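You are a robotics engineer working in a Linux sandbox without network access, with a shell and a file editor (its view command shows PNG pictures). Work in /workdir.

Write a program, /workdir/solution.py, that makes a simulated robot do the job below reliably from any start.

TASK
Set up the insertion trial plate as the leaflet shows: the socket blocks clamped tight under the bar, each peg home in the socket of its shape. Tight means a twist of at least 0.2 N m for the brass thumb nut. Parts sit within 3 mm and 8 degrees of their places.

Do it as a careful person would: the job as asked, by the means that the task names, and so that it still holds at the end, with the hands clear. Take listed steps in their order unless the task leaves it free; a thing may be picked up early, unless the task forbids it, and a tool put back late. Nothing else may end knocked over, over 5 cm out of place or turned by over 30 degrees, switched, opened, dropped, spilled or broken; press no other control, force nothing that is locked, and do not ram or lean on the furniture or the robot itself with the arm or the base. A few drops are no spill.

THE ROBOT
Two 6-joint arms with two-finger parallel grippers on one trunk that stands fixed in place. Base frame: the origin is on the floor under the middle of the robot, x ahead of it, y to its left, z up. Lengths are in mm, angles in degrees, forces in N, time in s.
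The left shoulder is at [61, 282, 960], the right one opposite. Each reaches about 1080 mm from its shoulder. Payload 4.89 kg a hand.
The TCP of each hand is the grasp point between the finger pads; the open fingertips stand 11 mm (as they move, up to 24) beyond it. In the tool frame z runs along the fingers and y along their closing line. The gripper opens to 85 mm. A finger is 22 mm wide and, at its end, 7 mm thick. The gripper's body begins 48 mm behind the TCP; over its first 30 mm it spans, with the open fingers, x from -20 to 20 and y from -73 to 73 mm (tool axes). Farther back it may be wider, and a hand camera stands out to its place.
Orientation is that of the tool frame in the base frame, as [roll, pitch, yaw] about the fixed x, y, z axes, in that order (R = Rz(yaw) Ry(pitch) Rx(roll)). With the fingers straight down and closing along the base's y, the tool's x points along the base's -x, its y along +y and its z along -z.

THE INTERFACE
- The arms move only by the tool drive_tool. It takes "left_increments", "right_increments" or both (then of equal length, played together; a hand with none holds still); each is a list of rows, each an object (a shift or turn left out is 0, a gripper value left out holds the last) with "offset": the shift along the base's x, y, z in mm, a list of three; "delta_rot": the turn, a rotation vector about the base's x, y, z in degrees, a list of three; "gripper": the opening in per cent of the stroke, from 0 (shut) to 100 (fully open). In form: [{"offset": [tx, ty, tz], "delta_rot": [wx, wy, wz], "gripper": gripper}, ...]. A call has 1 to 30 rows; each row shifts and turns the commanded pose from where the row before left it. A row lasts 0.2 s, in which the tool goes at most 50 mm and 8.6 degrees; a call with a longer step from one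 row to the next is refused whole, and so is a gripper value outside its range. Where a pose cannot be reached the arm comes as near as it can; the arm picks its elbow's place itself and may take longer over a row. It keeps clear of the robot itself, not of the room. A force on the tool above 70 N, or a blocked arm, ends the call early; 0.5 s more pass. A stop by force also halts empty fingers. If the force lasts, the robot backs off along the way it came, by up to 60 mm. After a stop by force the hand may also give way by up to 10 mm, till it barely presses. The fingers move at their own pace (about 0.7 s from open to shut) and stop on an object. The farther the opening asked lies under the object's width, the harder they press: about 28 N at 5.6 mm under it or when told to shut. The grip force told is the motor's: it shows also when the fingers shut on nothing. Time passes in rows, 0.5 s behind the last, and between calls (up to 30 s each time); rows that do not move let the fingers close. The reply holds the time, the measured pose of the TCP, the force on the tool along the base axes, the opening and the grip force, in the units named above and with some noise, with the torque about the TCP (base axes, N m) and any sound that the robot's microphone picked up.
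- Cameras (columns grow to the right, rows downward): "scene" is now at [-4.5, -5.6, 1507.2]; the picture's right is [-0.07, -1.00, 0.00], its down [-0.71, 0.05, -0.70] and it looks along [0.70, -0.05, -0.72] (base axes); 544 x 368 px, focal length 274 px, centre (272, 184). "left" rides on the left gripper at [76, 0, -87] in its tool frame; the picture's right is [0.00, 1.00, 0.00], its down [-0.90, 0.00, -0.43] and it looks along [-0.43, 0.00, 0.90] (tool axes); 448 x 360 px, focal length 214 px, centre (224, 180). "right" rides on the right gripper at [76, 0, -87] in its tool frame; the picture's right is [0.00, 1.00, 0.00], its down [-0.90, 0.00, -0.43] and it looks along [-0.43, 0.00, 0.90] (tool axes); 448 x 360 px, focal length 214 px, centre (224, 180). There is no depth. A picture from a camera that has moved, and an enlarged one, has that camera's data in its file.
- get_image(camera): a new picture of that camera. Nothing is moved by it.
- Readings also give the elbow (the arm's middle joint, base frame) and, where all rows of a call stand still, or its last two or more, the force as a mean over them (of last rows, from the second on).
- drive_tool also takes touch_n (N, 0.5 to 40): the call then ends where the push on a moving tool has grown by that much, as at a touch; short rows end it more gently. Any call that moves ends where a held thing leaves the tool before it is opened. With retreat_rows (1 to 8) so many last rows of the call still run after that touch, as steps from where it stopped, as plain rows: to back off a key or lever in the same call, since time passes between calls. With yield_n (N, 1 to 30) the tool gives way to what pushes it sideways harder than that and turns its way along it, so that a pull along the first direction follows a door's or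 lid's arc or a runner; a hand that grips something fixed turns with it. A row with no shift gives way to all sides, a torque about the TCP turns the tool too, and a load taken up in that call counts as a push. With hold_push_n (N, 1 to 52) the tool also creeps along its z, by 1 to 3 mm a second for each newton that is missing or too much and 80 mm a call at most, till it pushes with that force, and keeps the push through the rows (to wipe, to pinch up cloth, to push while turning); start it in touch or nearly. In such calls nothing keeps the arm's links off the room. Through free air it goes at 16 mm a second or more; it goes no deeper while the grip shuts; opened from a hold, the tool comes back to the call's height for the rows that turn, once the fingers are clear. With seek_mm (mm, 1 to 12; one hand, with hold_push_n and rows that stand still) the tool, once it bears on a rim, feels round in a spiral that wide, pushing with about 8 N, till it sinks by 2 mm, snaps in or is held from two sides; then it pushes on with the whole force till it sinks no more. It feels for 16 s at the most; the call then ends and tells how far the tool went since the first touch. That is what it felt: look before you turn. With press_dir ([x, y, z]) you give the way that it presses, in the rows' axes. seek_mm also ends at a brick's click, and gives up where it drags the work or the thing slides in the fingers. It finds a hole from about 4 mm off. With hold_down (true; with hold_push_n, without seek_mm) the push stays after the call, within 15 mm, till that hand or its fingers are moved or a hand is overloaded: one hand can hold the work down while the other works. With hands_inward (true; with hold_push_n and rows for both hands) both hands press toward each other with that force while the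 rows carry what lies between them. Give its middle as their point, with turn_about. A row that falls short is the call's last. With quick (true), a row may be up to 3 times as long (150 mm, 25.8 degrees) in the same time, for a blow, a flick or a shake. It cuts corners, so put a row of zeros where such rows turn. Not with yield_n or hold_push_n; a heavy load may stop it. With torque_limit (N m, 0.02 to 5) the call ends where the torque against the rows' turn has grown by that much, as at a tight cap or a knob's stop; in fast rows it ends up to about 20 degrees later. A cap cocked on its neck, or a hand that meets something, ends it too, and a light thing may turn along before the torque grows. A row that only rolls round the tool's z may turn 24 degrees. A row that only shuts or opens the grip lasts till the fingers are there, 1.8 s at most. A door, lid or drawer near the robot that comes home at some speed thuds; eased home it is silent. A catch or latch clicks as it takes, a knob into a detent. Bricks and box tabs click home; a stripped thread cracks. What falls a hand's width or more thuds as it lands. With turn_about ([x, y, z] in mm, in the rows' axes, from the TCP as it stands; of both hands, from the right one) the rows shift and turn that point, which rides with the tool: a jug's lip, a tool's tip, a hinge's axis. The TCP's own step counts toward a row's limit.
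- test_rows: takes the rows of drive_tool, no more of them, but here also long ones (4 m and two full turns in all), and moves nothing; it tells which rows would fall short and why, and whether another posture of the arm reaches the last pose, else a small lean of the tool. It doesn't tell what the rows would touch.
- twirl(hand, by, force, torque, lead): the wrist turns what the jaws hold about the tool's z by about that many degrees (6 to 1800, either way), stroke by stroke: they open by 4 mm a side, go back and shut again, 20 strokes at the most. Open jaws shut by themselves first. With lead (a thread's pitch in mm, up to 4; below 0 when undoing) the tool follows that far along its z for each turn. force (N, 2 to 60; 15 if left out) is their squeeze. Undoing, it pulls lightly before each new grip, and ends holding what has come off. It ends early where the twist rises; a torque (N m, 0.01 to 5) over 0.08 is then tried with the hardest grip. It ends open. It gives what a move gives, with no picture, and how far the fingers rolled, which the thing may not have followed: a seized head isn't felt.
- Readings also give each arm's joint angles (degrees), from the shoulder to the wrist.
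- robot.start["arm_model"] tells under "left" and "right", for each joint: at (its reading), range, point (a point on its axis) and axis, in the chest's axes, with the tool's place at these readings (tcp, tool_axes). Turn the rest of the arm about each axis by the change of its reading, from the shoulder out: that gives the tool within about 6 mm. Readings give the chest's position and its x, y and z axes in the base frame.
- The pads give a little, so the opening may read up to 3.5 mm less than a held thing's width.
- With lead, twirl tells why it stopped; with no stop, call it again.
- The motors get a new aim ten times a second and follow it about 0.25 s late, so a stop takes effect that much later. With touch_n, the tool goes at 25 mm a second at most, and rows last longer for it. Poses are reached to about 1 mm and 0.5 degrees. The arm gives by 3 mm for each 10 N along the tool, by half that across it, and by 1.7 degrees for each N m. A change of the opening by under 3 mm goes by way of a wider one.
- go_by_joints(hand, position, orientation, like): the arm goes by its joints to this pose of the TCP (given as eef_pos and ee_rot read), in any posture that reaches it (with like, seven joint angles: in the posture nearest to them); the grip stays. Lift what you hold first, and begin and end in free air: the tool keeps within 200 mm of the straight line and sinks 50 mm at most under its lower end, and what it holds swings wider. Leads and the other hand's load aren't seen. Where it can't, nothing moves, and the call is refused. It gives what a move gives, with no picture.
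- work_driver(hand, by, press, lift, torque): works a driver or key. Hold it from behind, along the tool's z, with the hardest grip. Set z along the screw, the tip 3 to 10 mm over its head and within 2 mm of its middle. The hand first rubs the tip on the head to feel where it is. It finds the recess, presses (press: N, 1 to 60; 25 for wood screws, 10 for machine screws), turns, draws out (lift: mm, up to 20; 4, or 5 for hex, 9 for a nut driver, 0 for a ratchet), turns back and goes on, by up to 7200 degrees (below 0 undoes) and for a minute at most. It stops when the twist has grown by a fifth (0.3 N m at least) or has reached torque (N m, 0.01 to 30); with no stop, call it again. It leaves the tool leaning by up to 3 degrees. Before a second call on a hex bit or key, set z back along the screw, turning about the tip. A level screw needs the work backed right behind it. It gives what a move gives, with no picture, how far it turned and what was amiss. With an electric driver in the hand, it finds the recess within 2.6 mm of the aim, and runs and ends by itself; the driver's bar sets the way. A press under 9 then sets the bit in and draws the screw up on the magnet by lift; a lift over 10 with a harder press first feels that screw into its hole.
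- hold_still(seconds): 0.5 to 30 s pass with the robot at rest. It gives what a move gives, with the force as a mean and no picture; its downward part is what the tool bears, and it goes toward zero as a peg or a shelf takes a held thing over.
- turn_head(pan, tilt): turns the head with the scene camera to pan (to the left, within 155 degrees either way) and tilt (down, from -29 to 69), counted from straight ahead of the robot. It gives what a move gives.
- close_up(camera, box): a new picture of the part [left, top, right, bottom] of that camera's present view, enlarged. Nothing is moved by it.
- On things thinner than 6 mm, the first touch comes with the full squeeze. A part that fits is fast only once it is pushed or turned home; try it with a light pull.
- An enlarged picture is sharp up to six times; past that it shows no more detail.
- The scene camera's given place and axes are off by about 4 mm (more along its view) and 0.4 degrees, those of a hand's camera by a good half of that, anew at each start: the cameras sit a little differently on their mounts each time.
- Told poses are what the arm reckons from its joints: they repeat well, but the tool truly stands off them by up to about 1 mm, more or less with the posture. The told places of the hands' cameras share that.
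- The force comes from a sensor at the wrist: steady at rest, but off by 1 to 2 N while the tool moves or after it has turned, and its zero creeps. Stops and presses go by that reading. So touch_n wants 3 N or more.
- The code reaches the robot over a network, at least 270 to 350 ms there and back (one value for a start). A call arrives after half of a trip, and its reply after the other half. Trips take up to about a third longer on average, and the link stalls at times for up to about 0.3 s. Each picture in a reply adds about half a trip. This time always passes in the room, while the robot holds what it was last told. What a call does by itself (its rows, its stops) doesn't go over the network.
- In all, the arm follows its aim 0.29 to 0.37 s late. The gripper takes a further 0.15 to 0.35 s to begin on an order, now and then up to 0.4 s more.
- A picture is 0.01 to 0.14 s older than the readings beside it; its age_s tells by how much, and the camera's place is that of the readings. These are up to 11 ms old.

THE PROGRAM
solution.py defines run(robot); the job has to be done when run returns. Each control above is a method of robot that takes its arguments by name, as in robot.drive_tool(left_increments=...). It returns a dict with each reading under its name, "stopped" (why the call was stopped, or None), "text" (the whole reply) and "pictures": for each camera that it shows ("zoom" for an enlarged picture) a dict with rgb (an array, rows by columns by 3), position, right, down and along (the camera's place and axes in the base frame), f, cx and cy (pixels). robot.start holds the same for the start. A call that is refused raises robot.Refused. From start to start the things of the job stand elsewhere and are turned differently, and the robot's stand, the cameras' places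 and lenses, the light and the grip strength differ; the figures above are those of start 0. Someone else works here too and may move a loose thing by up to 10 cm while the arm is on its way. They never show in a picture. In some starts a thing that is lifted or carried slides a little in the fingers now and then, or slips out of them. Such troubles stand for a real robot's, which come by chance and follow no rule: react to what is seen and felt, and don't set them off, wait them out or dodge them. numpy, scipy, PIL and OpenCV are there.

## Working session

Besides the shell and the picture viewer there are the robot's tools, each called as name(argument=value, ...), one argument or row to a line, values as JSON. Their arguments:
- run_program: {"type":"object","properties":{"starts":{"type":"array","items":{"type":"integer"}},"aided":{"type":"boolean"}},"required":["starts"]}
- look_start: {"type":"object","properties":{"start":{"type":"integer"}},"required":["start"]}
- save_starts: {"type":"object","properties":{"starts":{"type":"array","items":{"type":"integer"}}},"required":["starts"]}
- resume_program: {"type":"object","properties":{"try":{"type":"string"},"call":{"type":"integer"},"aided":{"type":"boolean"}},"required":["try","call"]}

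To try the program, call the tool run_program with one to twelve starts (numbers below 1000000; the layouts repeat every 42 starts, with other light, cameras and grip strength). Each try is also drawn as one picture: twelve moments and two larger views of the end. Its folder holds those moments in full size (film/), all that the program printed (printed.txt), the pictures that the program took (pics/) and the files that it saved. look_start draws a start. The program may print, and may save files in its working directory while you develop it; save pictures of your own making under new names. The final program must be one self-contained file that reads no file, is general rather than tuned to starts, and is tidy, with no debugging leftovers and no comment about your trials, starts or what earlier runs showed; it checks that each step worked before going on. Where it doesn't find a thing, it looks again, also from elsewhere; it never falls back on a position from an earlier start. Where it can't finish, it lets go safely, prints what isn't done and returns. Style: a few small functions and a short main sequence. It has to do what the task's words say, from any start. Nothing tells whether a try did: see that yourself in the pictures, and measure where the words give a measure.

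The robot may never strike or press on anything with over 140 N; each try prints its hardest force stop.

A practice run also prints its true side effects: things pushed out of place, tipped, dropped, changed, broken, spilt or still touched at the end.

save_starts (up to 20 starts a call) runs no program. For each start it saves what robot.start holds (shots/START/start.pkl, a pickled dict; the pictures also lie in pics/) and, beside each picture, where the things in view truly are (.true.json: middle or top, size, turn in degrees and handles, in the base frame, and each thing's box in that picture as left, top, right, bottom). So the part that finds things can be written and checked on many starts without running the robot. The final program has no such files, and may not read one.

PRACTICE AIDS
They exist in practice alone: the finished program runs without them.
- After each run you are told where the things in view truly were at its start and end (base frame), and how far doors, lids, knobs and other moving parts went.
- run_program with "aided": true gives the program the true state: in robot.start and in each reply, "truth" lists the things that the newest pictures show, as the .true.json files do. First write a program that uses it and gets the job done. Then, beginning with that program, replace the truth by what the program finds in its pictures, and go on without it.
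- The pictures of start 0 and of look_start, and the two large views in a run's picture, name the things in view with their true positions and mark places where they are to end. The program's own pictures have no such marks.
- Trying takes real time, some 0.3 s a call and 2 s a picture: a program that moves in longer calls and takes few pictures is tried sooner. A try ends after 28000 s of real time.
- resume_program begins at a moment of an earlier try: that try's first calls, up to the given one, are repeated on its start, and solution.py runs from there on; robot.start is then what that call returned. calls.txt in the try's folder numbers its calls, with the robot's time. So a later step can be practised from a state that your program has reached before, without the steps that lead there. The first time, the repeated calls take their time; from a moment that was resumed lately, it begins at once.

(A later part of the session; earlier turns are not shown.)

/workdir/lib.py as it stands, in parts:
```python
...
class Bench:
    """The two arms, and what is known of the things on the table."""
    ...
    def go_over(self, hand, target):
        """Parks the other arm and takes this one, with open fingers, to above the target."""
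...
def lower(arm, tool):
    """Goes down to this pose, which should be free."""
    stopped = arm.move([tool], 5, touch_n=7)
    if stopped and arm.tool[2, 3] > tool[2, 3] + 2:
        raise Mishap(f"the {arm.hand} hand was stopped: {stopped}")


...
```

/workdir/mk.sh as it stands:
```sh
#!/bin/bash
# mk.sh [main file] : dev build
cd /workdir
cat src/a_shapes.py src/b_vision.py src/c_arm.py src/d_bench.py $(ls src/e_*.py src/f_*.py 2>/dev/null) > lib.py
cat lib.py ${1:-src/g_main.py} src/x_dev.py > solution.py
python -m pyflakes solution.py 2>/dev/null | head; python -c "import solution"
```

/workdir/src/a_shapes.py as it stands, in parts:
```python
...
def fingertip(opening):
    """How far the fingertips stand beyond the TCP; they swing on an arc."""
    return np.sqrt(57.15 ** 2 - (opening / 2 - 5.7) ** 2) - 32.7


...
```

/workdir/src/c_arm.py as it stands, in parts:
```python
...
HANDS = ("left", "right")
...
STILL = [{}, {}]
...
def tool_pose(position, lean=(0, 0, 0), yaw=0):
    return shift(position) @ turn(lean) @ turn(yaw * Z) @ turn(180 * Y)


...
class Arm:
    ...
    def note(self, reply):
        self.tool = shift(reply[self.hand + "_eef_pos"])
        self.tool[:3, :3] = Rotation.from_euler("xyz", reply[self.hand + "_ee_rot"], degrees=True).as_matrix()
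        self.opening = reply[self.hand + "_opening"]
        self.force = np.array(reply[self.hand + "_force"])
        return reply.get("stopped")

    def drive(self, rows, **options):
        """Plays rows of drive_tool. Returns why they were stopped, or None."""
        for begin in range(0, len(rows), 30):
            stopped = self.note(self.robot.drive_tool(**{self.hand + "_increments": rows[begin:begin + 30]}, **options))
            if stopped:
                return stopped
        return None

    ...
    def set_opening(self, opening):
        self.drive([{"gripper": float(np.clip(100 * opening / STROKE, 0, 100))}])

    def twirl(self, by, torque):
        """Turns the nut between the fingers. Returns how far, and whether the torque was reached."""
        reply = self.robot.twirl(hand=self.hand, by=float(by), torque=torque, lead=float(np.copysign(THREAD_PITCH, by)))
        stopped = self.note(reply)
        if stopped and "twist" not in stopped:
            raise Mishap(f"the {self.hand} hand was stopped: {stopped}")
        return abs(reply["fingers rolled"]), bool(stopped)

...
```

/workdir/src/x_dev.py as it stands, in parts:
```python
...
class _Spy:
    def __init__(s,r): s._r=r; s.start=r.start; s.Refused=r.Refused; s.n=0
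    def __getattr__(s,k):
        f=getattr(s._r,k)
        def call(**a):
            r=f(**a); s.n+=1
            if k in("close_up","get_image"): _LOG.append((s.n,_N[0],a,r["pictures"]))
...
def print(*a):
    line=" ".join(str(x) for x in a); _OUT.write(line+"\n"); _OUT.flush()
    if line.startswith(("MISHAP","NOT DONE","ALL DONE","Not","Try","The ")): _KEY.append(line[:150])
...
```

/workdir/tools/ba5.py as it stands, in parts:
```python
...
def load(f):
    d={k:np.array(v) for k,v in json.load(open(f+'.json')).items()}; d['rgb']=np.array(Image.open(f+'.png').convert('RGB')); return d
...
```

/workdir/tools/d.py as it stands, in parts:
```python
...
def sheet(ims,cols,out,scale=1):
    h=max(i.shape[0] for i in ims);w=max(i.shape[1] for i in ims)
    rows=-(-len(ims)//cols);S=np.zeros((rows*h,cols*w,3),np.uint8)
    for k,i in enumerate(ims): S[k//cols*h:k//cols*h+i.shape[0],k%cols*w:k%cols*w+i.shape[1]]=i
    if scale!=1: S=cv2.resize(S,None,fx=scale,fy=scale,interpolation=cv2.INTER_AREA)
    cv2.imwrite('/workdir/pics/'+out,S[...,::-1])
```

```bash
cd /workdir; for s in 0 51; do echo == $s; grep -E "twirl|nut at|nut lean|rolled|inserted .* nut|MISHAP" runs/015_start$s/dev.txt | cut -c1-200 | sed 's/STOP.*//; s/.hand.: //; s/.strokes.*stopped//' ; done; echo; tail -32 runs/015_start46/dev.txt | cut -c1-170
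```

```text
== 0
  inserted left nut [ 0.17 -0.5   5.78] [-1.9  0.9  9.2]
  inserted right nut [0.51 0.67 6.37] [-1.9 -0.6  9.5]
  nut lean 0
  #180 t546 twirl {'left', 'by': 1356.3290324563104, 'torque': 0.08, 'lead': 1.0} [864.2  45.7 803. ] F [-3.6  3.7  0.9] o 37.6
      ['fingers rolled: 1070.0', 'strokes: 7']
  #181 t575 twirl {'left', 'by': 286.32903245631036, 'torque': 0.08, 'lead': 1.0} [864.3  46.8 802.4] F [-2.8  2.7  0.6] o 37.6
      ['fingers rolled: 286.0', 'strokes: 3']
  nut at 1.0009139790453219
  nut lean 0
  #188 t660 twirl {'right', 'by': 1800.0, 'torque': 0.08, 'lead': 1.0} [ 864.3 -246.9  804.2] F [0.1 3.6 4.9] o 37.6
      ['fingers rolled: 1050.0', 'strokes: 7']
  #189 t725 twirl {'right', 'by': 1800.0, 'torque': 0.08, 'lead': 1.0} [ 864.5 -246.7  802.2] F [-0.2  3.4  4.8] o 37.6
      ['fingers rolled: 900.0', 'strokes: 6']
  #190 t763 twirl {'right', 'by': 1430.7194345978544, 'torque': 0.08, 'lead': 1.0} [ 864.7 -246.8  801. ] F [-0.2  1.7  1.8] o 37.6 
      ['fingers rolled: 279.0', : the twist at the wrist rose to the torque asked for']
  #191 t776 twirl {'right', 'by': -50.0, 'torque': 0.08, 'lead': -1.0} [ 864.7 -246.8  801. ] F [-0.1  1.5  1.6] o 37.6 
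      ['fingers rolled: -1.0', : the twist at the wrist rose to the torque asked for']
  nut at 0.19922065166076663
  nut lean 0
  #199 t824 twirl {'left', 'by': 1080.0, 'torque': 0.35, 'lead': 1.0} [864.1  46.1 801.9] F [-0.3  0.5  0.5] o 37.6 
      ['fingers rolled: 171.0', : it turns too hard, or the strokes slip, at about 0.22 N m']
MISHAP the left hand was stopped: it turns too hard, or the strokes slip, at about 0.22 N m
  nut lean 0
  #206 t866 twirl {'left', 'by': 1080.0, 'torque': 0.35, 'lead': 1.0} [864.   46.1 802.1] F [-0.5  0.6  0.3] o 38.9 
      ['fingers rolled: 171.0', : it turns too hard, or the strokes slip, at about 0.33 N m']
MISHAP the left hand was stopped: it turns too hard, or the strokes slip, at about 0.33 N m
  nut lean 0
  #213 t920 twirl {'left', 'by': 1080.0, 'torque': 0.35, 'lead': 1.0} [864.5  46.2 801.8] F [ 0.2  0.  -0.5] o 38.9 
      ['fingers rolled: 356.0', : the twist at the wrist rose to the torque asked for']
  nut at 0.012025090156384977
  nut lean 0
  #221 t988 twirl {'right', 'by': 1080.0, 'torque': 0.35, 'lead': 1.0} [ 864.6 -247.1  800.2] F [0.  1.8 2.2] o 37.6 
      ['fingers rolled: 415.0', : the twist at the wrist rose to the torque asked for']
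  nut at -0.9535571261170617
== 51
MISHAP the green block has moved
  inserted left nut [-0.22  1.24  7.61] [-2.6  3.4  8.8]
  inserted right nut [-0.49  0.25  5.67] [-1.7 -1.   8.5]
  nut lean 0
  #259 t707 twirl {'left', 'by': 1800.0, 'torque': 0.08, 'lead': 1.0} [913.1 146.  803.6] F [3.1 0.1 0. ] o 37.7
      ['fingers rolled: 1060.0', 'strokes: 7']
  #260 t774 twirl {'left', 'by': 1361.5265460941737, 'torque': 0.08, 'lead': 1.0} [915.9 146.1 802.5] F [2.9 0.2 0.3] o 37.7
      ['fingers rolled: 900.0', 'strokes: 6']
  #261 t817 twirl {'left', 'by': 461.5265460941736, 'torque': 0.08, 'lead': 1.0} [913.3 145.5 800.8] F [2.2 0.1 0.5] o 37.7
      ['fingers rolled: 462.0', 'strokes: 4']
  nut at 0.9986848502616112
  nut lean 0
  #268 t917 twirl {'right', 'by': 1800.0, 'torque': 0.08, 'lead': 1.0} [ 914.2 -146.2  804.3] F [-0.1  0.  -0.4] o 38.1 
      ['fingers rolled: 885.0', : the twist at the wrist rose to the torque asked for']
  #269 t932 twirl {'right', 'by': -50.0, 'torque': 0.08, 'lead': -1.0} [ 914.3 -146.1  804.6] F [ 0.3 -0.5 -0.4] o 38.1 
      ['fingers rolled: -24.0', : the twist at the wrist rose to the torque asked for']
  nut at 4.856000038808816
  nut lean 0
  #277 t966 twirl {'left', 'by': 1080.0, 'torque': 0.35, 'lead': 1.0} [913.5 146.3 800.6] F [ 0.4 -0.1  0.1] o 38.1 
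      ['fingers rolled: 8.0', : the twist at the wrist rose to the torque asked for']
  nut at 0.9764626280393713
  nut lean 0
  #285 t1051 twirl {'right', 'by': 1080.0, 'torque': 0.35, 'lead': 1.0} [ 914.6 -147.   802.3] F [-0.3  0.4 -0.3] o 37.7
      ['fingers rolled: 403.0', 'strokes: 8']
  nut at 3.736555594364404
MISHAP the right nut isn't tight yet
  nut lean 0
  #292 t1080 twirl {'right', 'by': 1080.0, 'torque': 0.35, 'lead': 1.0} [ 915.  -146.5  803.4] F [ 0.1  0.5 -0.4] o 37.7 
      ['fingers rolled: 38.0', : the twist at the wrist rose to the torque asked for']
  nut at 3.631000038808793

   [34] find green 0.60 [861.04  89.94 741.29] [   0.05    0.04 -135.25] 
  #62 t147 drive_tool {} [858.5  87.5 845. ] F [-0.1 -0.3 -1.6] o 50.5
  #63 t150 drive_tool {'touch_n': 7} [858.6  87.5 815.5] F [-0.1  0.4  0.2] o 50.5
   [35] settle green 0.56 [861.    89.95 741.03] [   0.12    0.01 -135.14] d [-0.03  0.01 -0.25] [ 0.   -0.05  0.11]
  #65 t153 drive_tool {'touch_n': 7} [858.7  86.8 783.2] F [-0.5  0.3  0. ] o 50.5
  #66 t155 drive_tool {} [858.8  86.7 783.3] F [ 0.1 -0.2 -0.2] o 40.0
green block right lean [ 8.54 -8.43  0.  ] to [ 879.86 -118.26  746.31] True
  #67 t158 drive_tool {} [867.    5.7 874.6] F [-0.1  0.2  0.2] o 0.0 STOP: stopped in row 8 (right hand): the held thing left the tool; the commanded pose is now the mea
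MISHAP the right arm was stopped: stopped in row 8 (right hand): the held thing left the tool; the commanded pose is now the measured one
  #68 t163 drive_tool {} [ 428.5 -587.8 1019.5] F [0.2 0.3 0.9] o 0.0
  #74 t172 drive_tool {} [868.8  91.1 846.2] F [ 0.   0.4 -0.3] o 85.2
   [36] find green 0.43 [831.34  86.3  760.14] [-99.06 -43.79 -99.06] 
plate [ 886.83 -150.27  763.84]
peg holder [ 958.68 -435.14  748.54]
leaflet [1195.85  -50.11  816.06]
red block [890.97 -54.   765.29]
green block [844.19  91.47 760.14]
yellow block [799.45 277.08 757.69]
purple block [738.18  64.19 756.7 ]
bar [ 758.9  -140.61  760.17]
left nut [ 823.55 -246.35  747.86]
right nut [ 688.3  -194.75  747.42]
arch peg [ 893.33 -633.19  771.48]
oval peg [ 958.47 -509.93  774.34]
keystone peg [ 803.36 -322.44  770.49]
diamond peg [ 668.6  -428.58  769.99]
MISHAP no grasp takes the green block where it has to go
MISHAP no grasp takes the green block where it has to go
MISHAP no grasp takes the green block where it has to go
MISHAP no grasp takes the green block where it has to go
NOT DONE install green block
  #76 t182 drive_tool {} [ 430.5  589.5 1021.2] F [-0.1  0.  -0.4] o 85.2
```

```bash
cd /workdir && ls -la --time-style=full-iso runs/015_start*/printed.txt runs/015_start*/d001.jpg | cut -c30-; python -c "
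import sys;sys.path.insert(0,'tools')
from d import *
ims=[cv2.imread('runs/015_start46/d%03d.jpg'%k)[...,::-1] for k in (35,36)]
L=pickle.load(open('runs/015_start46/log.pkl','rb'))
ims.append([e for e in L if e[0]==72][0][3]['zoom']['rgb'])
sheet(ims,3,'a.png')"
```

```text
5 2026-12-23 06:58:49.318039001 +0000 runs/015_start0/d001.jpg
2 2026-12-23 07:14:35.141691166 +0000 runs/015_start0/printed.txt
0 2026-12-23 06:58:48.752928637 +0000 runs/015_start46/d001.jpg
4 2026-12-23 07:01:01.504653580 +0000 runs/015_start46/printed.txt
3 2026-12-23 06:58:49.078607729 +0000 runs/015_start51/d001.jpg
8 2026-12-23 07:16:25.229720883 +0000 runs/015_start51/printed.txt
```

View /workdir/pics/a.png

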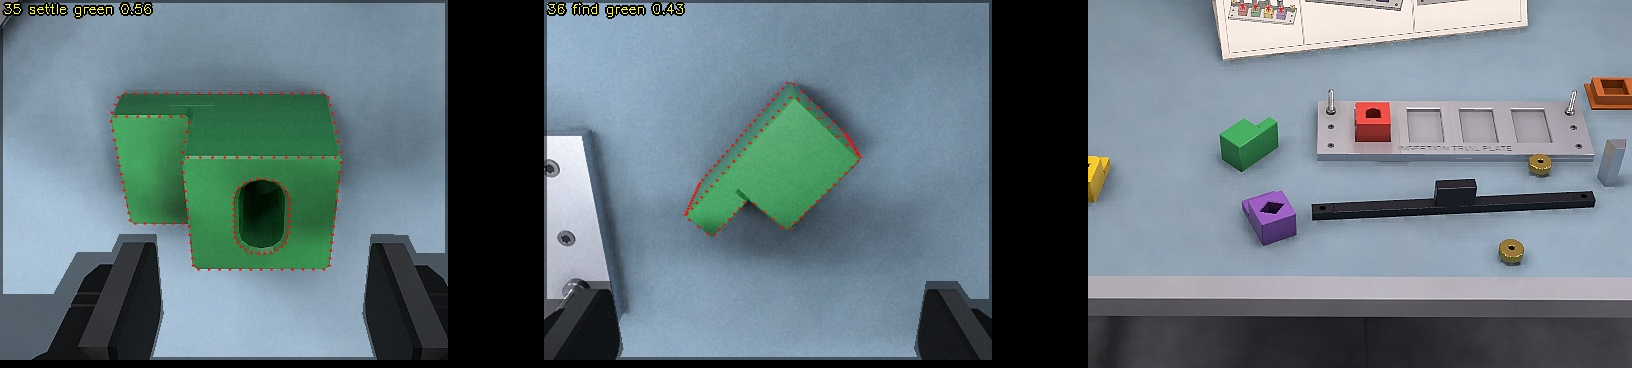

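```bash
cd /workdir
grep -nE "inserted right nut" -A9 runs/015_start0/dev.txt | cut -c1-150; grep -E "^bar .* lean" -B2 -A3 runs/015_start0/dev.txt | cut -c1-150
cat > src/x6.py <<'E'

def run(robot):
    bench=Bench(robot)
    P={"left":np.array([864.1,45.9,778.0]),"right":np.array([864.4,-246.3,778.0])}
    def reach(hand):
        tool=tool_pose(P[hand]+(4+fingertip(25))*Z)
        arm=bench.go_over(hand,tool); arm.set_opening(35); lower(arm,tool); return arm
    def truth(hand):
        r=robot.close_up(camera=hand,box=[0,0,448,360])
        return [(t["name"][6:],t["centre"],t["yaw"],t["tilt"]) for t in r["truth"] if "nut" in t["name"] or "bar" in t["name"]]
    def curve(hand,strokes,sign=1,limit=0.45):
        arm=reach(hand)
        for s in range(strokes):
            arm.set_opening(0)
            t0=robot.hold_still(seconds=0.6)[hand+"_torque"][2]
            out=[]
            for k in range(12):
                r=robot.drive_tool(**{hand+"_increments":[{"delta_rot":[0,0,-7*sign]},{},{}]}); arm.note(r)
                out.append(round(r[hand+"_torque"][2]-t0,2))
                if abs(out[-1])>limit: break
            print("CURVE",hand,out,r[hand+"_grip_force"],truth(hand))
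            arm.set_opening(35)
            arm.drive([{"delta_rot":[0,0,7*sign]}]*(k+1)+STILL)
            if abs(out[-1])>limit: break
    arm=reach("left"); print("CURVE",truth("left"))
    for k in range(2): arm.twirl(990,0.08)
    P["left"][2]-=5.5; print("CURVE",truth("left"))
    arm=reach("right"); print("CURVE",truth("right"))
    for k in range(2): arm.twirl(990,0.08)
    P["right"][2]-=5.5; print("CURVE",truth("right"))
    curve("right",5,limit=0.06)
    curve("left",6)
    curve("right",6)
    curve("left",2)
    curve("right",2,-1)
E
./mk.sh src/x6.py
```

```text
224:  inserted right nut [0.51 0.67 6.37] [-1.9 -0.6  9.5]
225-  #170 t458 drive_tool {} [ 864.3 -245.4  806.9] F [ 0.3 -0.2  0. ] o 34.6
226-  #171 t460 drive_tool {} [ 864.6 -245.7  850.2] F [-0.2 -0.4  0.3] o 34.6
227-  #172 t461 drive_tool {} [ 864.6 -245.7  850.2] F [0.  0.2 0. ] o 85.1
228-   [85] settle nut 0.40 [ 863.75 -245.64  779.37] [-0.05 -0.04 -0.13] d [-0.03  0.68  0.25] [0. 0. 0.]
229-  #174 t467 drive_tool {} [ 430.6 -589.1 1019.6] F [ 0.3 -1.9 -3.7] o 85.1
230-  #175 t472 drive_tool {} [864.1  46.2 842.6] F [ 1.8 -1.8 -1.9] o 85.1
231-  #176 t474 drive_tool {} [864.   46.1 842.6] F [ 2.4 -2.  -1.8] o 35.6
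232-  #177 t476 drive_tool {'touch_n': 7} [863.8  47.  830.3] F [ 0.2 -0.9  0.7] o 35.6
233-   [86] settle nut 0.34 [863.86  46.36 777.22] [-0.04 -0.05 -0.01] d [-0.16 -0.02 -0.01] [ 0.01  0.01 -0.  ]
  #126 t330 drive_tool {'touch_n': 7} [ 700.2 -123.7  788.8] F [0.2 0.  0.4] o 23.8
  #127 t332 drive_tool {} [ 700.2 -123.7  788.9] F [ 0.2 -0.1  0.4] o 15.2
bar right lean [-0.16  0.23  0.  ] to [ 863.58 -100.71  760.6 ] True
  #128 t335 drive_tool {} [ 863.6 -100.4  879.9] F [-0.3 -0.1 -1.8] o 15.2
   [64] fit bar 0.33 [ 863.46 -100.97  832.44] [-0.69  0.18 90.11] d [ 0.17 -0.91 -0.45] [-0.57 -0.15  0.17]
   [65] fit bar 0.33 [ 863.32 -106.06  832.6 ] [-4.85  4.51 89.85] d [ 0.03 -6.   -0.29] [-5.98 -0.04 -0.01]
```

resume_program(
  try="015_start0",
  call=173,
  aided=true,
)

```text
start 0: the program crashed; ended at 462 s after 0 calls; force stops 0; side effects: none; picture: runs/016_start0/film.png
truly, at the start (base frame, mm): red socket block middle [674.0, 239.0, 757.0], turned -26.0 degrees; arch peg middle [662.0, -461.0, 770.0], turned 11.0 degrees; green socket block middle [878.0, 154.0, 757.0], turned 123.0 degrees; yellow socket block middle [927.0, -23.0, 757.0], turned -87.0 degrees; keystone peg middle [805.0, -365.0, 770.0], turned 82.0 degrees; purple socket block middle [940.0, 255.0, 757.0], turned -153.0 degrees; diamond peg middle [804.0, -299.0, 770.0], turned 139.0 degrees; clamp bar middle [700.0, -123.0, 760.0], turned 81.0 degrees; brass thumb nut middle [593.0, -186.0, 747.0], turned -102.0 degrees; brass thumb nut middle [654.0, -332.0, 747.0], turned 22.0 degrees
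truly, at the end (base frame, mm): red socket block middle [841.0, -4.0, 763.0], turned -90.0 degrees; arch peg middle [662.0, -461.0, 770.0], turned 11.0 degrees; green socket block middle [841.0, -68.0, 763.0], turned -90.0 degrees; yellow socket block middle [841.0, -132.0, 763.0], turned -90.0 degrees; keystone peg middle [805.0, -365.0, 770.0], turned 82.0 degrees; purple socket block middle [841.0, -196.0, 763.0], turned -90.0 degrees; diamond peg middle [804.0, -299.0, 770.0], turned 139.0 degrees; clamp bar middle [864.0, -100.0, 780.0], turned 90.0 degrees; brass thumb nut middle [864.0, 46.0, 785.0], turned -105.0 degrees; brass thumb nut middle [864.0, -246.0, 785.0], turned 21.0 degrees; peg holder middle [883.0, -449.0, 749.0], turned -88.0 degrees; leaflet middle [1093.0, -28.0, 873.0], turned -94.0 degrees
 cpu 0 s
Traceback (most recent call last):
  File "solution.py", line 1431, in run
    try: _run(_Spy(robot))
         ~~~~^^^^^^^^^^^^^
  File "solution.py", line 1344, in run
    bench=Bench(robot)
  File "solution.py", line 747, in __init__
    self.arms = {hand: Arm(robot, hand) for hand in HANDS}
                       ~~~^^^^^^^^^^^^^
  File "solution.py", line 631, in __init__
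    self.lens = robot.start["pictures"][hand]
                ~~~~~~~~~~~~~~~~~~~~~~~^^^^^^
KeyError: 'left'
```

```bash
cd /workdir; grep -E "CURVE|rolled" $(ls -d runs/016*)/dev.txt | cut -c1-260
```

```text
(no output)
```

```bash
cd /workdir && python - <<'E'
p='/workdir/src/x_dev.py';s=open(p).read()
s=s.replace('''    def __init__(s,r): s._r=r; s.start=r.start; s.Refused=r.Refused; s.n=0
''','''    def __init__(s,r):
        s._r=r; s.start=r.start; s.Refused=r.Refused; s.n=0
        if "left" not in r.start.get("pictures",{}):
            s.start=dict(r.hold_still(seconds=0.5)); s.start["pictures"]={h:r.get_image(camera=h)["pictures"][h] for h in HANDS}
''')
open(p,'w').write(s)
E
./mk.sh src/x6.py
```

```text
(no output)
```

resume_program(
  try="015_start0",
  call=173,
  aided=true,
)

```text
start 0: the program ran to its end; ended at 1303 s after 328 calls; force stops 0; side effects: none; picture: runs/017_start0/film.png
truly, at the start (base frame, mm): red socket block middle [674.0, 239.0, 757.0], turned -26.0 degrees; arch peg middle [662.0, -461.0, 770.0], turned 11.0 degrees; green socket block middle [878.0, 154.0, 757.0], turned 123.0 degrees; yellow socket block middle [927.0, -23.0, 757.0], turned -87.0 degrees; keystone peg middle [805.0, -365.0, 770.0], turned 82.0 degrees; purple socket block middle [940.0, 255.0, 757.0], turned -153.0 degrees; diamond peg middle [804.0, -299.0, 770.0], turned 139.0 degrees; clamp bar middle [700.0, -123.0, 760.0], turned 81.0 degrees; brass thumb nut middle [593.0, -186.0, 747.0], turned -102.0 degrees; brass thumb nut middle [654.0, -332.0, 747.0], turned 22.0 degrees
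truly, at the end (base frame, mm): red socket block middle [841.0, -4.0, 763.0], turned -91.0 degrees; green socket block middle [841.0, -68.0, 763.0], turned -90.0 degrees; yellow socket block middle [841.0, -132.0, 763.0], turned -90.0 degrees; keystone peg middle [805.0, -365.0, 770.0], turned 82.0 degrees; purple socket block middle [841.0, -196.0, 763.0], turned -90.0 degrees; diamond peg middle [804.0, -299.0, 770.0], turned 139.0 degrees; clamp bar middle [863.0, -101.0, 780.0], turned 90.0 degrees; brass thumb nut middle [864.0, 46.0, 779.0], turned 103.0 degrees; brass thumb nut middle [864.0, -246.0, 780.0], turned 121.0 degrees; peg holder middle [883.0, -449.0, 749.0], turned -88.0 degrees; leaflet middle [1093.0, -28.0, 873.0], turned -94.0 degrees
 cpu 2 s
```

```bash
cd /workdir; grep -E "CURVE|rolled" $(ls -d runs/0* | tail -1)/dev.txt | cut -c1-260
```

```text
CURVE [('bar', [864.0, -100.0, 780.0], 90.0, 0), ('thumb nut', [864.0, 46.0, 785.0], -105.0, 0), ('thumb nut', [864.0, -246.0, 785.0], 21.0, 0)]
      ['fingers rolled: 990.0', 'strokes: 7']
      ['fingers rolled: 980.0', 'strokes: 6']
CURVE [('bar', [864.0, -100.0, 780.0], 90.0, 0), ('thumb nut', [864.0, 46.0, 780.0], 85.0, 0), ('thumb nut', [864.0, -246.0, 785.0], 21.0, 0)]
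CURVE [('bar', [864.0, -100.0, 780.0], 90.0, 0), ('thumb nut', [864.0, 46.0, 780.0], 85.0, 0), ('thumb nut', [864.0, -246.0, 785.0], 21.0, 0)]
      ['fingers rolled: 990.0', 'strokes: 7']
      ['fingers rolled: 960.0', 'strokes: 6']
CURVE [('bar', [864.0, -100.0, 780.0], 90.0, 0), ('thumb nut', [864.0, 46.0, 780.0], 85.0, 0), ('thumb nut', [864.0, -246.0, 780.0], -133.0, 0)]
CURVE right [0.02, 0.03, 0.02, 0.05, 0.04, 0.05, 0.05, 0.07] 28.2 [('bar', [864.0, -100.0, 780.0], 90.0, 0), ('thumb nut', [864.0, 46.0, 780.0], 85.0, 0), ('thumb nut', [864.0, -246.0, 780.0], 171.0, 0)]
CURVE left [0.01, 0.01, 0.05, 0.01, 0.03, 0.04, 0.04, 0.06, 0.07, 0.07, 0.08, 0.06] 27.5 [('bar', [864.0, -100.0, 780.0], 90.0, 0), ('thumb nut', [864.0, 46.0, 780.0], 1.0, 0), ('thumb nut', [864.0, -246.0, 780.0], 171.0, 0)]
CURVE left [0.05, 0.04, 0.06, 0.04, 0.06, 0.05, 0.07, 0.07, 0.08, 0.07, 0.1, 0.09] 27.5 [('bar', [864.0, -100.0, 780.0], 90.0, 0), ('thumb nut', [864.0, 46.0, 780.0], -83.0, 0), ('thumb nut', [864.0, -246.0, 780.0], 171.0, 0)]
CURVE left [0.02, 0.01, 0.05, 0.01, 0.05, 0.06, 0.06, 0.06, 0.07, 0.07, 0.07, 0.1] 27.6 [('bar', [863.0, -100.0, 780.0], 90.0, 0), ('thumb nut', [864.0, 46.0, 779.0], -167.0, 0), ('thumb nut', [864.0, -246.0, 780.0], 171.0, 0)]
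CURVE left [0.06, 0.06, 0.09, 0.07, 0.07, 0.11, 0.09, 0.14, 0.12, 0.12, 0.17, 0.15] 28.3 [('bar', [863.0, -100.0, 780.0], 90.0, 0), ('thumb nut', [864.0, 46.0, 779.0], 111.0, 0), ('thumb nut', [864.0, -246.0, 780.0], 171.0, 0)]
CURVE left [-0.01, 0.02, 0.04, -0.01, 0.09, 0.1, 0.02, 0.04, -0.04, -0.03, 0.07, 0.12] 28.1 [('bar', [863.0, -100.0, 780.0], 90.0, 0), ('thumb nut', [864.0, 46.0, 779.0], 55.0, 0), ('thumb nut', [864.0, -246.0, 780.0], -176.0, 0)]
CURVE left [-0.02, -0.06, -0.1, 0.03, 0.08, 0.11, 0.0, -0.02, -0.06, 0.11, 0.14, 0.1] 27.8 [('bar', [863.0, -100.0, 780.0], 90.0, 0), ('thumb nut', [864.0, 46.0, 779.0], 29.0, 0), ('thumb nut', [864.0, -246.0, 780.0], -166.0, 0)]
CURVE right [-0.01, -0.04, 0.01, -0.01, 0.03, 0.01, 0.06, 0.04, 0.06, -0.04, 0.06, 0.03] 28.2 [('bar', [863.0, -100.0, 780.0], 90.0, 0), ('thumb nut', [864.0, 46.0, 779.0], 48.0, 0), ('thumb nut', [864.0, -246.0, 780.0], 112.0, 0)]
CURVE right [0.01, 0.04, -0.13, -0.05, 0.07, 0.03, 0.13, 0.12, 0.18, 0.12, -0.01, -0.01] 27.4 [('bar', [863.0, -100.0, 780.0], 90.0, 0), ('thumb nut', [864.0, 46.0, 779.0], 59.0, 0), ('thumb nut', [864.0, -246.0, 779.0], 39.0, 0)]
CURVE right [0.0, 0.12, 0.16, 0.18, 0.18, 0.09, 0.19, 0.1, 0.05, 0.15, 0.15, 0.26] 27.3 [('bar', [863.0, -100.0, 780.0], 90.0, 0), ('thumb nut', [864.0, 46.0, 779.0], 69.0, 0), ('thumb nut', [864.0, -246.0, 779.0], 1.0, 0)]
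CURVE right [-0.17, -0.08, -0.04, -0.12, -0.14, -0.17, -0.04, -0.04, 0.12, -0.05, 0.08, -0.1] 28.2 [('bar', [863.0, -100.0, 780.0], 90.0, 0), ('thumb nut', [864.0, 46.0, 779.0], 87.0, 0), ('thumb nut', [864.0, -246.0, 779.0], -16.0, 0)]
CURVE right [0.15, 0.17, 0.07, 0.04, 0.1, 0.38, 0.16, 0.12, 0.1, 0.08, 0.35, 0.2] 27.8 [('bar', [863.0, -100.0, 780.0], 90.0, 0), ('thumb nut', [864.0, 46.0, 779.0], 96.0, 0), ('thumb nut', [864.0, -246.0, 779.0], -29.0, 0)]
CURVE right [0.13, 0.22, 0.27, 0.24, 0.25, 0.04, 0.23, 0.35, 0.24, 0.18, 0.19, 0.37] 27.9 [('bar', [863.0, -100.0, 780.0], 90.0, 0), ('thumb nut', [864.0, 46.0, 779.0], 102.0, 0), ('thumb nut', [864.0, -246.0, 779.0], -33.0, 0)]
CURVE left [0.27, 0.16, 0.17, 0.03, 0.18, 0.16, 0.2, 0.07, 0.08, 0.37, 0.22, 0.2] 28.0 [('bar', [863.0, -100.0, 780.0], 90.0, 0), ('thumb nut', [864.0, 46.0, 779.0], 97.0, 0), ('thumb nut', [864.0, -246.0, 779.0], -30.0, 0)]
CURVE left [0.14, 0.18, 0.11, 0.13, -0.02, 0.1, 0.21, 0.1, 0.14, 0.14, 0.13, 0.22] 27.7 [('bar', [863.0, -100.0, 780.0], 90.0, 0), ('thumb nut', [864.0, 46.0, 779.0], 93.0, 0), ('thumb nut', [864.0, -246.0, 779.0], -27.0, 0)]
CURVE right [0.03, -0.01, 0.0, -0.17, -0.16, -0.14, 0.0, -0.07, -0.08, -0.08, -0.1, -0.02] 27.7 [('bar', [863.0, -100.0, 780.0], 90.0, 0), ('thumb nut', [864.0, 46.0, 779.0], 103.0, 0), ('thumb nut', [864.0, -246.0, 779.0], 36.0, 0)]
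CURVE right [-0.05, -0.1, -0.11, -0.11, -0.11, -0.04, -0.06, -0.16, -0.11, -0.15, -0.16, -0.19] 28.3 [('bar', [863.0, -101.0, 780.0], 90.0, 0), ('thumb nut', [864.0, 46.0, 779.0], 103.0, 0), ('thumb nut', [864.0, -246.0, 780.0], 120.0, 0)]
```

```bash
cd /workdir
grep -nE "CURVE|twirl" runs/017_start0/dev.txt | head -9 | cut -c1-90; sed -n 168,200p runs/017_start0/calls.txt | tr '\n' ';'
cat > src/x6.py <<'E'

def run(robot):
    bench=Bench(robot)
    P={"left":np.array([864.0,46.0,772.2]),"right":np.array([864.3,-246.3,772.2])}
    def reach(hand):
        tool=tool_pose(P[hand]+(4+fingertip(25))*Z)
        arm=bench.go_over(hand,tool); arm.set_opening(35); lower(arm,tool); return arm
    def truth(hand):
        r=robot.close_up(camera="scene",box=[150,80,400,250])
        return [(t["centre"],t["yaw"]) for t in r["truth"] if "nut" in t["name"] or "bar" in t["name"]], [(t["centre"][1],t["yaw"]) for t in robot.close_up(camera=hand,box=[0,0,448,360])["truth"] if "nut" in t["name"]]
    for hand,torques in [("right",[.1]),("left",[.1,.25]),("right",[.25]),("left",[.25,.35]),("right",[.35,.35]),("left",[.35,.35,.5]),("right",[.35,.5])]:
        arm=reach(hand)
        print("CURVE   before",truth(hand)[1])
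        for q in torques:
            r=robot.twirl(hand=hand,by=540,torque=q,lead=1.0); arm.note(r)
            print("CURVE",hand,q,r["fingers rolled"],r["strokes"],r["stopped"],*truth(hand))
E
./mk.sh src/x6.py
```

```text
5:CURVE [('bar', [864.0, -100.0, 780.0], 90.0, 0), ('thumb nut', [864.0, 46.0, 785.0], -10
6:  #6 t545 twirl {'hand': 'left', 'by': 990.0, 'torque': 0.08, 'lead': 1.0} [864.3  45.8 
8:  #7 t609 twirl {'hand': 'left', 'by': 990.0, 'torque': 0.08, 'lead': 1.0} [864.7  45.8 
10:CURVE [('bar', [864.0, -100.0, 780.0], 90.0, 0), ('thumb nut', [864.0, 46.0, 780.0], 85
15:CURVE [('bar', [864.0, -100.0, 780.0], 90.0, 0), ('thumb nut', [864.0, 46.0, 780.0], 85
16:  #14 t691 twirl {'hand': 'right', 'by': 990.0, 'torque': 0.08, 'lead': 1.0} [ 864.3 -2
18:  #15 t756 twirl {'hand': 'right', 'by': 990.0, 'torque': 0.08, 'lead': 1.0} [ 864.2 -2
20:CURVE [('bar', [864.0, -100.0, 780.0], 90.0, 0), ('thumb nut', [864.0, 46.0, 780.0], 85
34:CURVE right [0.02, 0.03, 0.02, 0.05, 0.04, 0.05, 0.05, 0.07] 28.2 [('bar', [864.0, -100
168 453.6 s drive_tool;169 455.7 s drive_tool;170 457.7 s drive_tool;171 459.7 s drive_tool;172 461.4 s drive_tool;173 461.7 s close_up;174 463.2 s hold_still;175 463.5 s get_image;176 463.9 s get_image;177 468.7 s drive_tool;178 474.1 s drive_tool;179 476.1 s drive_tool;180 479.1 s drive_tool;181 479.4 s close_up;182 544.6 s twirl;183 609.2 s twirl;184 609.6 s close_up;185 616.0 s drive_tool;186 620.5 s drive_tool;187 622.5 s drive_tool;188 625.4 s drive_tool;189 625.7 s close_up;190 691.3 s twirl;191 755.7 s twirl;192 756.0 s close_up;193 761.8 s drive_tool;194 763.7 s drive_tool;195 765.5 s drive_tool;196 769.1 s drive_tool;197 770.6 s drive_tool;198 772.1 s hold_still;199 773.7 s drive_tool;200 775.2 s drive_tool;
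```

resume_program(
  try="017_start0",
  call=192,
  aided=true,
)

```text
start 0: the program ran to its end; ended at 1371 s after 90 calls; force stops 0; side effects: none; picture: runs/018_start0/film.png
truly, at the start (base frame, mm): red socket block middle [674.0, 239.0, 757.0], turned -26.0 degrees; arch peg middle [662.0, -461.0, 770.0], turned 11.0 degrees; green socket block middle [878.0, 154.0, 757.0], turned 123.0 degrees; yellow socket block middle [927.0, -23.0, 757.0], turned -87.0 degrees; keystone peg middle [805.0, -365.0, 770.0], turned 82.0 degrees; purple socket block middle [940.0, 255.0, 757.0], turned -153.0 degrees; diamond peg middle [804.0, -299.0, 770.0], turned 139.0 degrees; clamp bar middle [700.0, -123.0, 760.0], turned 81.0 degrees; brass thumb nut middle [593.0, -186.0, 747.0], turned -102.0 degrees; brass thumb nut middle [654.0, -332.0, 747.0], turned 22.0 degrees
truly, at the end (base frame, mm): red socket block middle [841.0, -4.0, 763.0], turned -91.0 degrees; green socket block middle [841.0, -68.0, 763.0], turned -91.0 degrees; yellow socket block middle [841.0, -132.0, 763.0], turned -91.0 degrees; keystone peg middle [805.0, -365.0, 770.0], turned 82.0 degrees; purple socket block middle [841.0, -196.0, 763.0], turned -90.0 degrees; diamond peg middle [804.0, -299.0, 770.0], turned 139.0 degrees; clamp bar middle [863.0, -100.0, 780.0], turned 90.0 degrees; brass thumb nut middle [864.0, 46.0, 779.0], turned 71.0 degrees; brass thumb nut middle [864.0, -246.0, 779.0], turned -24.0 degrees; peg holder middle [883.0, -449.0, 749.0], turned -88.0 degrees; leaflet middle [1093.0, -28.0, 873.0], turned -94.0 degrees
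 cpu 2 s
```

```bash
cd /workdir; grep -E "CURVE" $(ls -d runs/0* | tail -1)/dev.txt | cut -c1-330
```

```text
CURVE   before [(46.0, 85.0), (-246.0, -133.0)]
CURVE right 0.1 171.0 4 the twist at the wrist rose to the torque asked for [([863.0, -100.0, 780.0], 90.0), ([864.0, 46.0, 780.0], 85.0), ([864.0, -246.0, 779.0], 47.0)] [(46.0, 85.0), (-246.0, 47.0)]
CURVE   before [(46.0, 85.0), (-246.0, 47.0)]
CURVE left 0.1 237.0 4 the twist at the wrist rose to the torque asked for [([863.0, -100.0, 780.0], 90.0), ([864.0, 46.0, 779.0], -178.0), ([864.0, -246.0, 779.0], 48.0)] [(46.0, -178.0), (-246.0, 48.0)]
CURVE left 0.25 141.0 4 the twist at the wrist rose to the torque asked for [([863.0, -100.0, 780.0], 90.0), ([864.0, 46.0, 779.0], 86.0), ([864.0, -246.0, 779.0], 57.0)] [(46.0, 86.0), (-246.0, 57.0)]
CURVE   before [(46.0, 86.0), (-246.0, 57.0)]
CURVE right 0.25 38.0 2 the twist at the wrist rose to the torque asked for [([863.0, -100.0, 780.0], 90.0), ([864.0, 46.0, 779.0], 92.0), ([864.0, -246.0, 779.0], 22.0)] [(46.0, 92.0), (-246.0, 22.0)]
CURVE   before [(46.0, 92.0), (-246.0, 22.0)]
CURVE left 0.25 1.0 2 the twist at the wrist rose to the torque asked for [([863.0, -100.0, 780.0], 90.0), ([864.0, 46.0, 779.0], 90.0), ([864.0, -246.0, 779.0], 26.0)] [(46.0, 90.0), (-246.0, 26.0)]
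CURVE left 0.35 540.0 7 None [([863.0, -100.0, 780.0], 90.0), ([864.0, 46.0, 779.0], 45.0), ([864.0, -246.0, 779.0], 78.0)] [(46.0, 45.0), (-246.0, 78.0)]
CURVE   before [(46.0, 45.0), (-246.0, 78.0)]
CURVE right 0.35 186.0 6 the twist at the wrist rose to the torque asked for [([863.0, -100.0, 780.0], 90.0), ([864.0, 46.0, 779.0], 59.0), ([864.0, -246.0, 779.0], -13.0)] [(46.0, 59.0), (-246.0, -13.0)]
CURVE right 0.35 308.0 5 the twist at the wrist rose to the torque asked for [([863.0, -100.0, 780.0], 90.0), ([864.0, 46.0, 779.0], 65.0), ([864.0, -246.0, 779.0], -32.0)] [(46.0, 65.0), (-246.0, -32.0)]
CURVE   before [(46.0, 65.0), (-246.0, -32.0)]
CURVE left 0.35 367.0 8 the twist at the wrist rose to the torque asked for [([863.0, -100.0, 780.0], 90.0), ([864.0, 46.0, 779.0], 61.0), ([864.0, -246.0, 779.0], -9.0)] [(46.0, 61.0), (-246.0, -9.0)]
CURVE left 0.35 429.0 9 the twist at the wrist rose to the torque asked for [([863.0, -100.0, 780.0], 90.0), ([864.0, 46.0, 779.0], 55.0), ([864.0, -246.0, 779.0], 57.0)] [(46.0, 55.0), (-246.0, 57.0)]
CURVE left 0.5 0.0 0 the jaws are shut, and hold nothing [([863.0, -100.0, 780.0], 90.0), ([864.0, 46.0, 779.0], 55.0), ([864.0, -246.0, 779.0], 57.0)] [(46.0, 55.0), (-246.0, 57.0)]
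CURVE   before [(46.0, 55.0), (-246.0, 57.0)]
CURVE right 0.35 51.0 2 the twist at the wrist rose to the torque asked for [([863.0, -100.0, 780.0], 90.0), ([864.0, 46.0, 779.0], 59.0), ([864.0, -246.0, 779.0], 37.0)] [(46.0, 59.0), (-246.0, 37.0)]
CURVE right 0.5 540.0 6 None [([863.0, -100.0, 780.0], 90.0), ([864.0, 46.0, 779.0], 71.0), ([864.0, -246.0, 779.0], -24.0)] [(46.0, 71.0), (-246.0, -24.0)]
```

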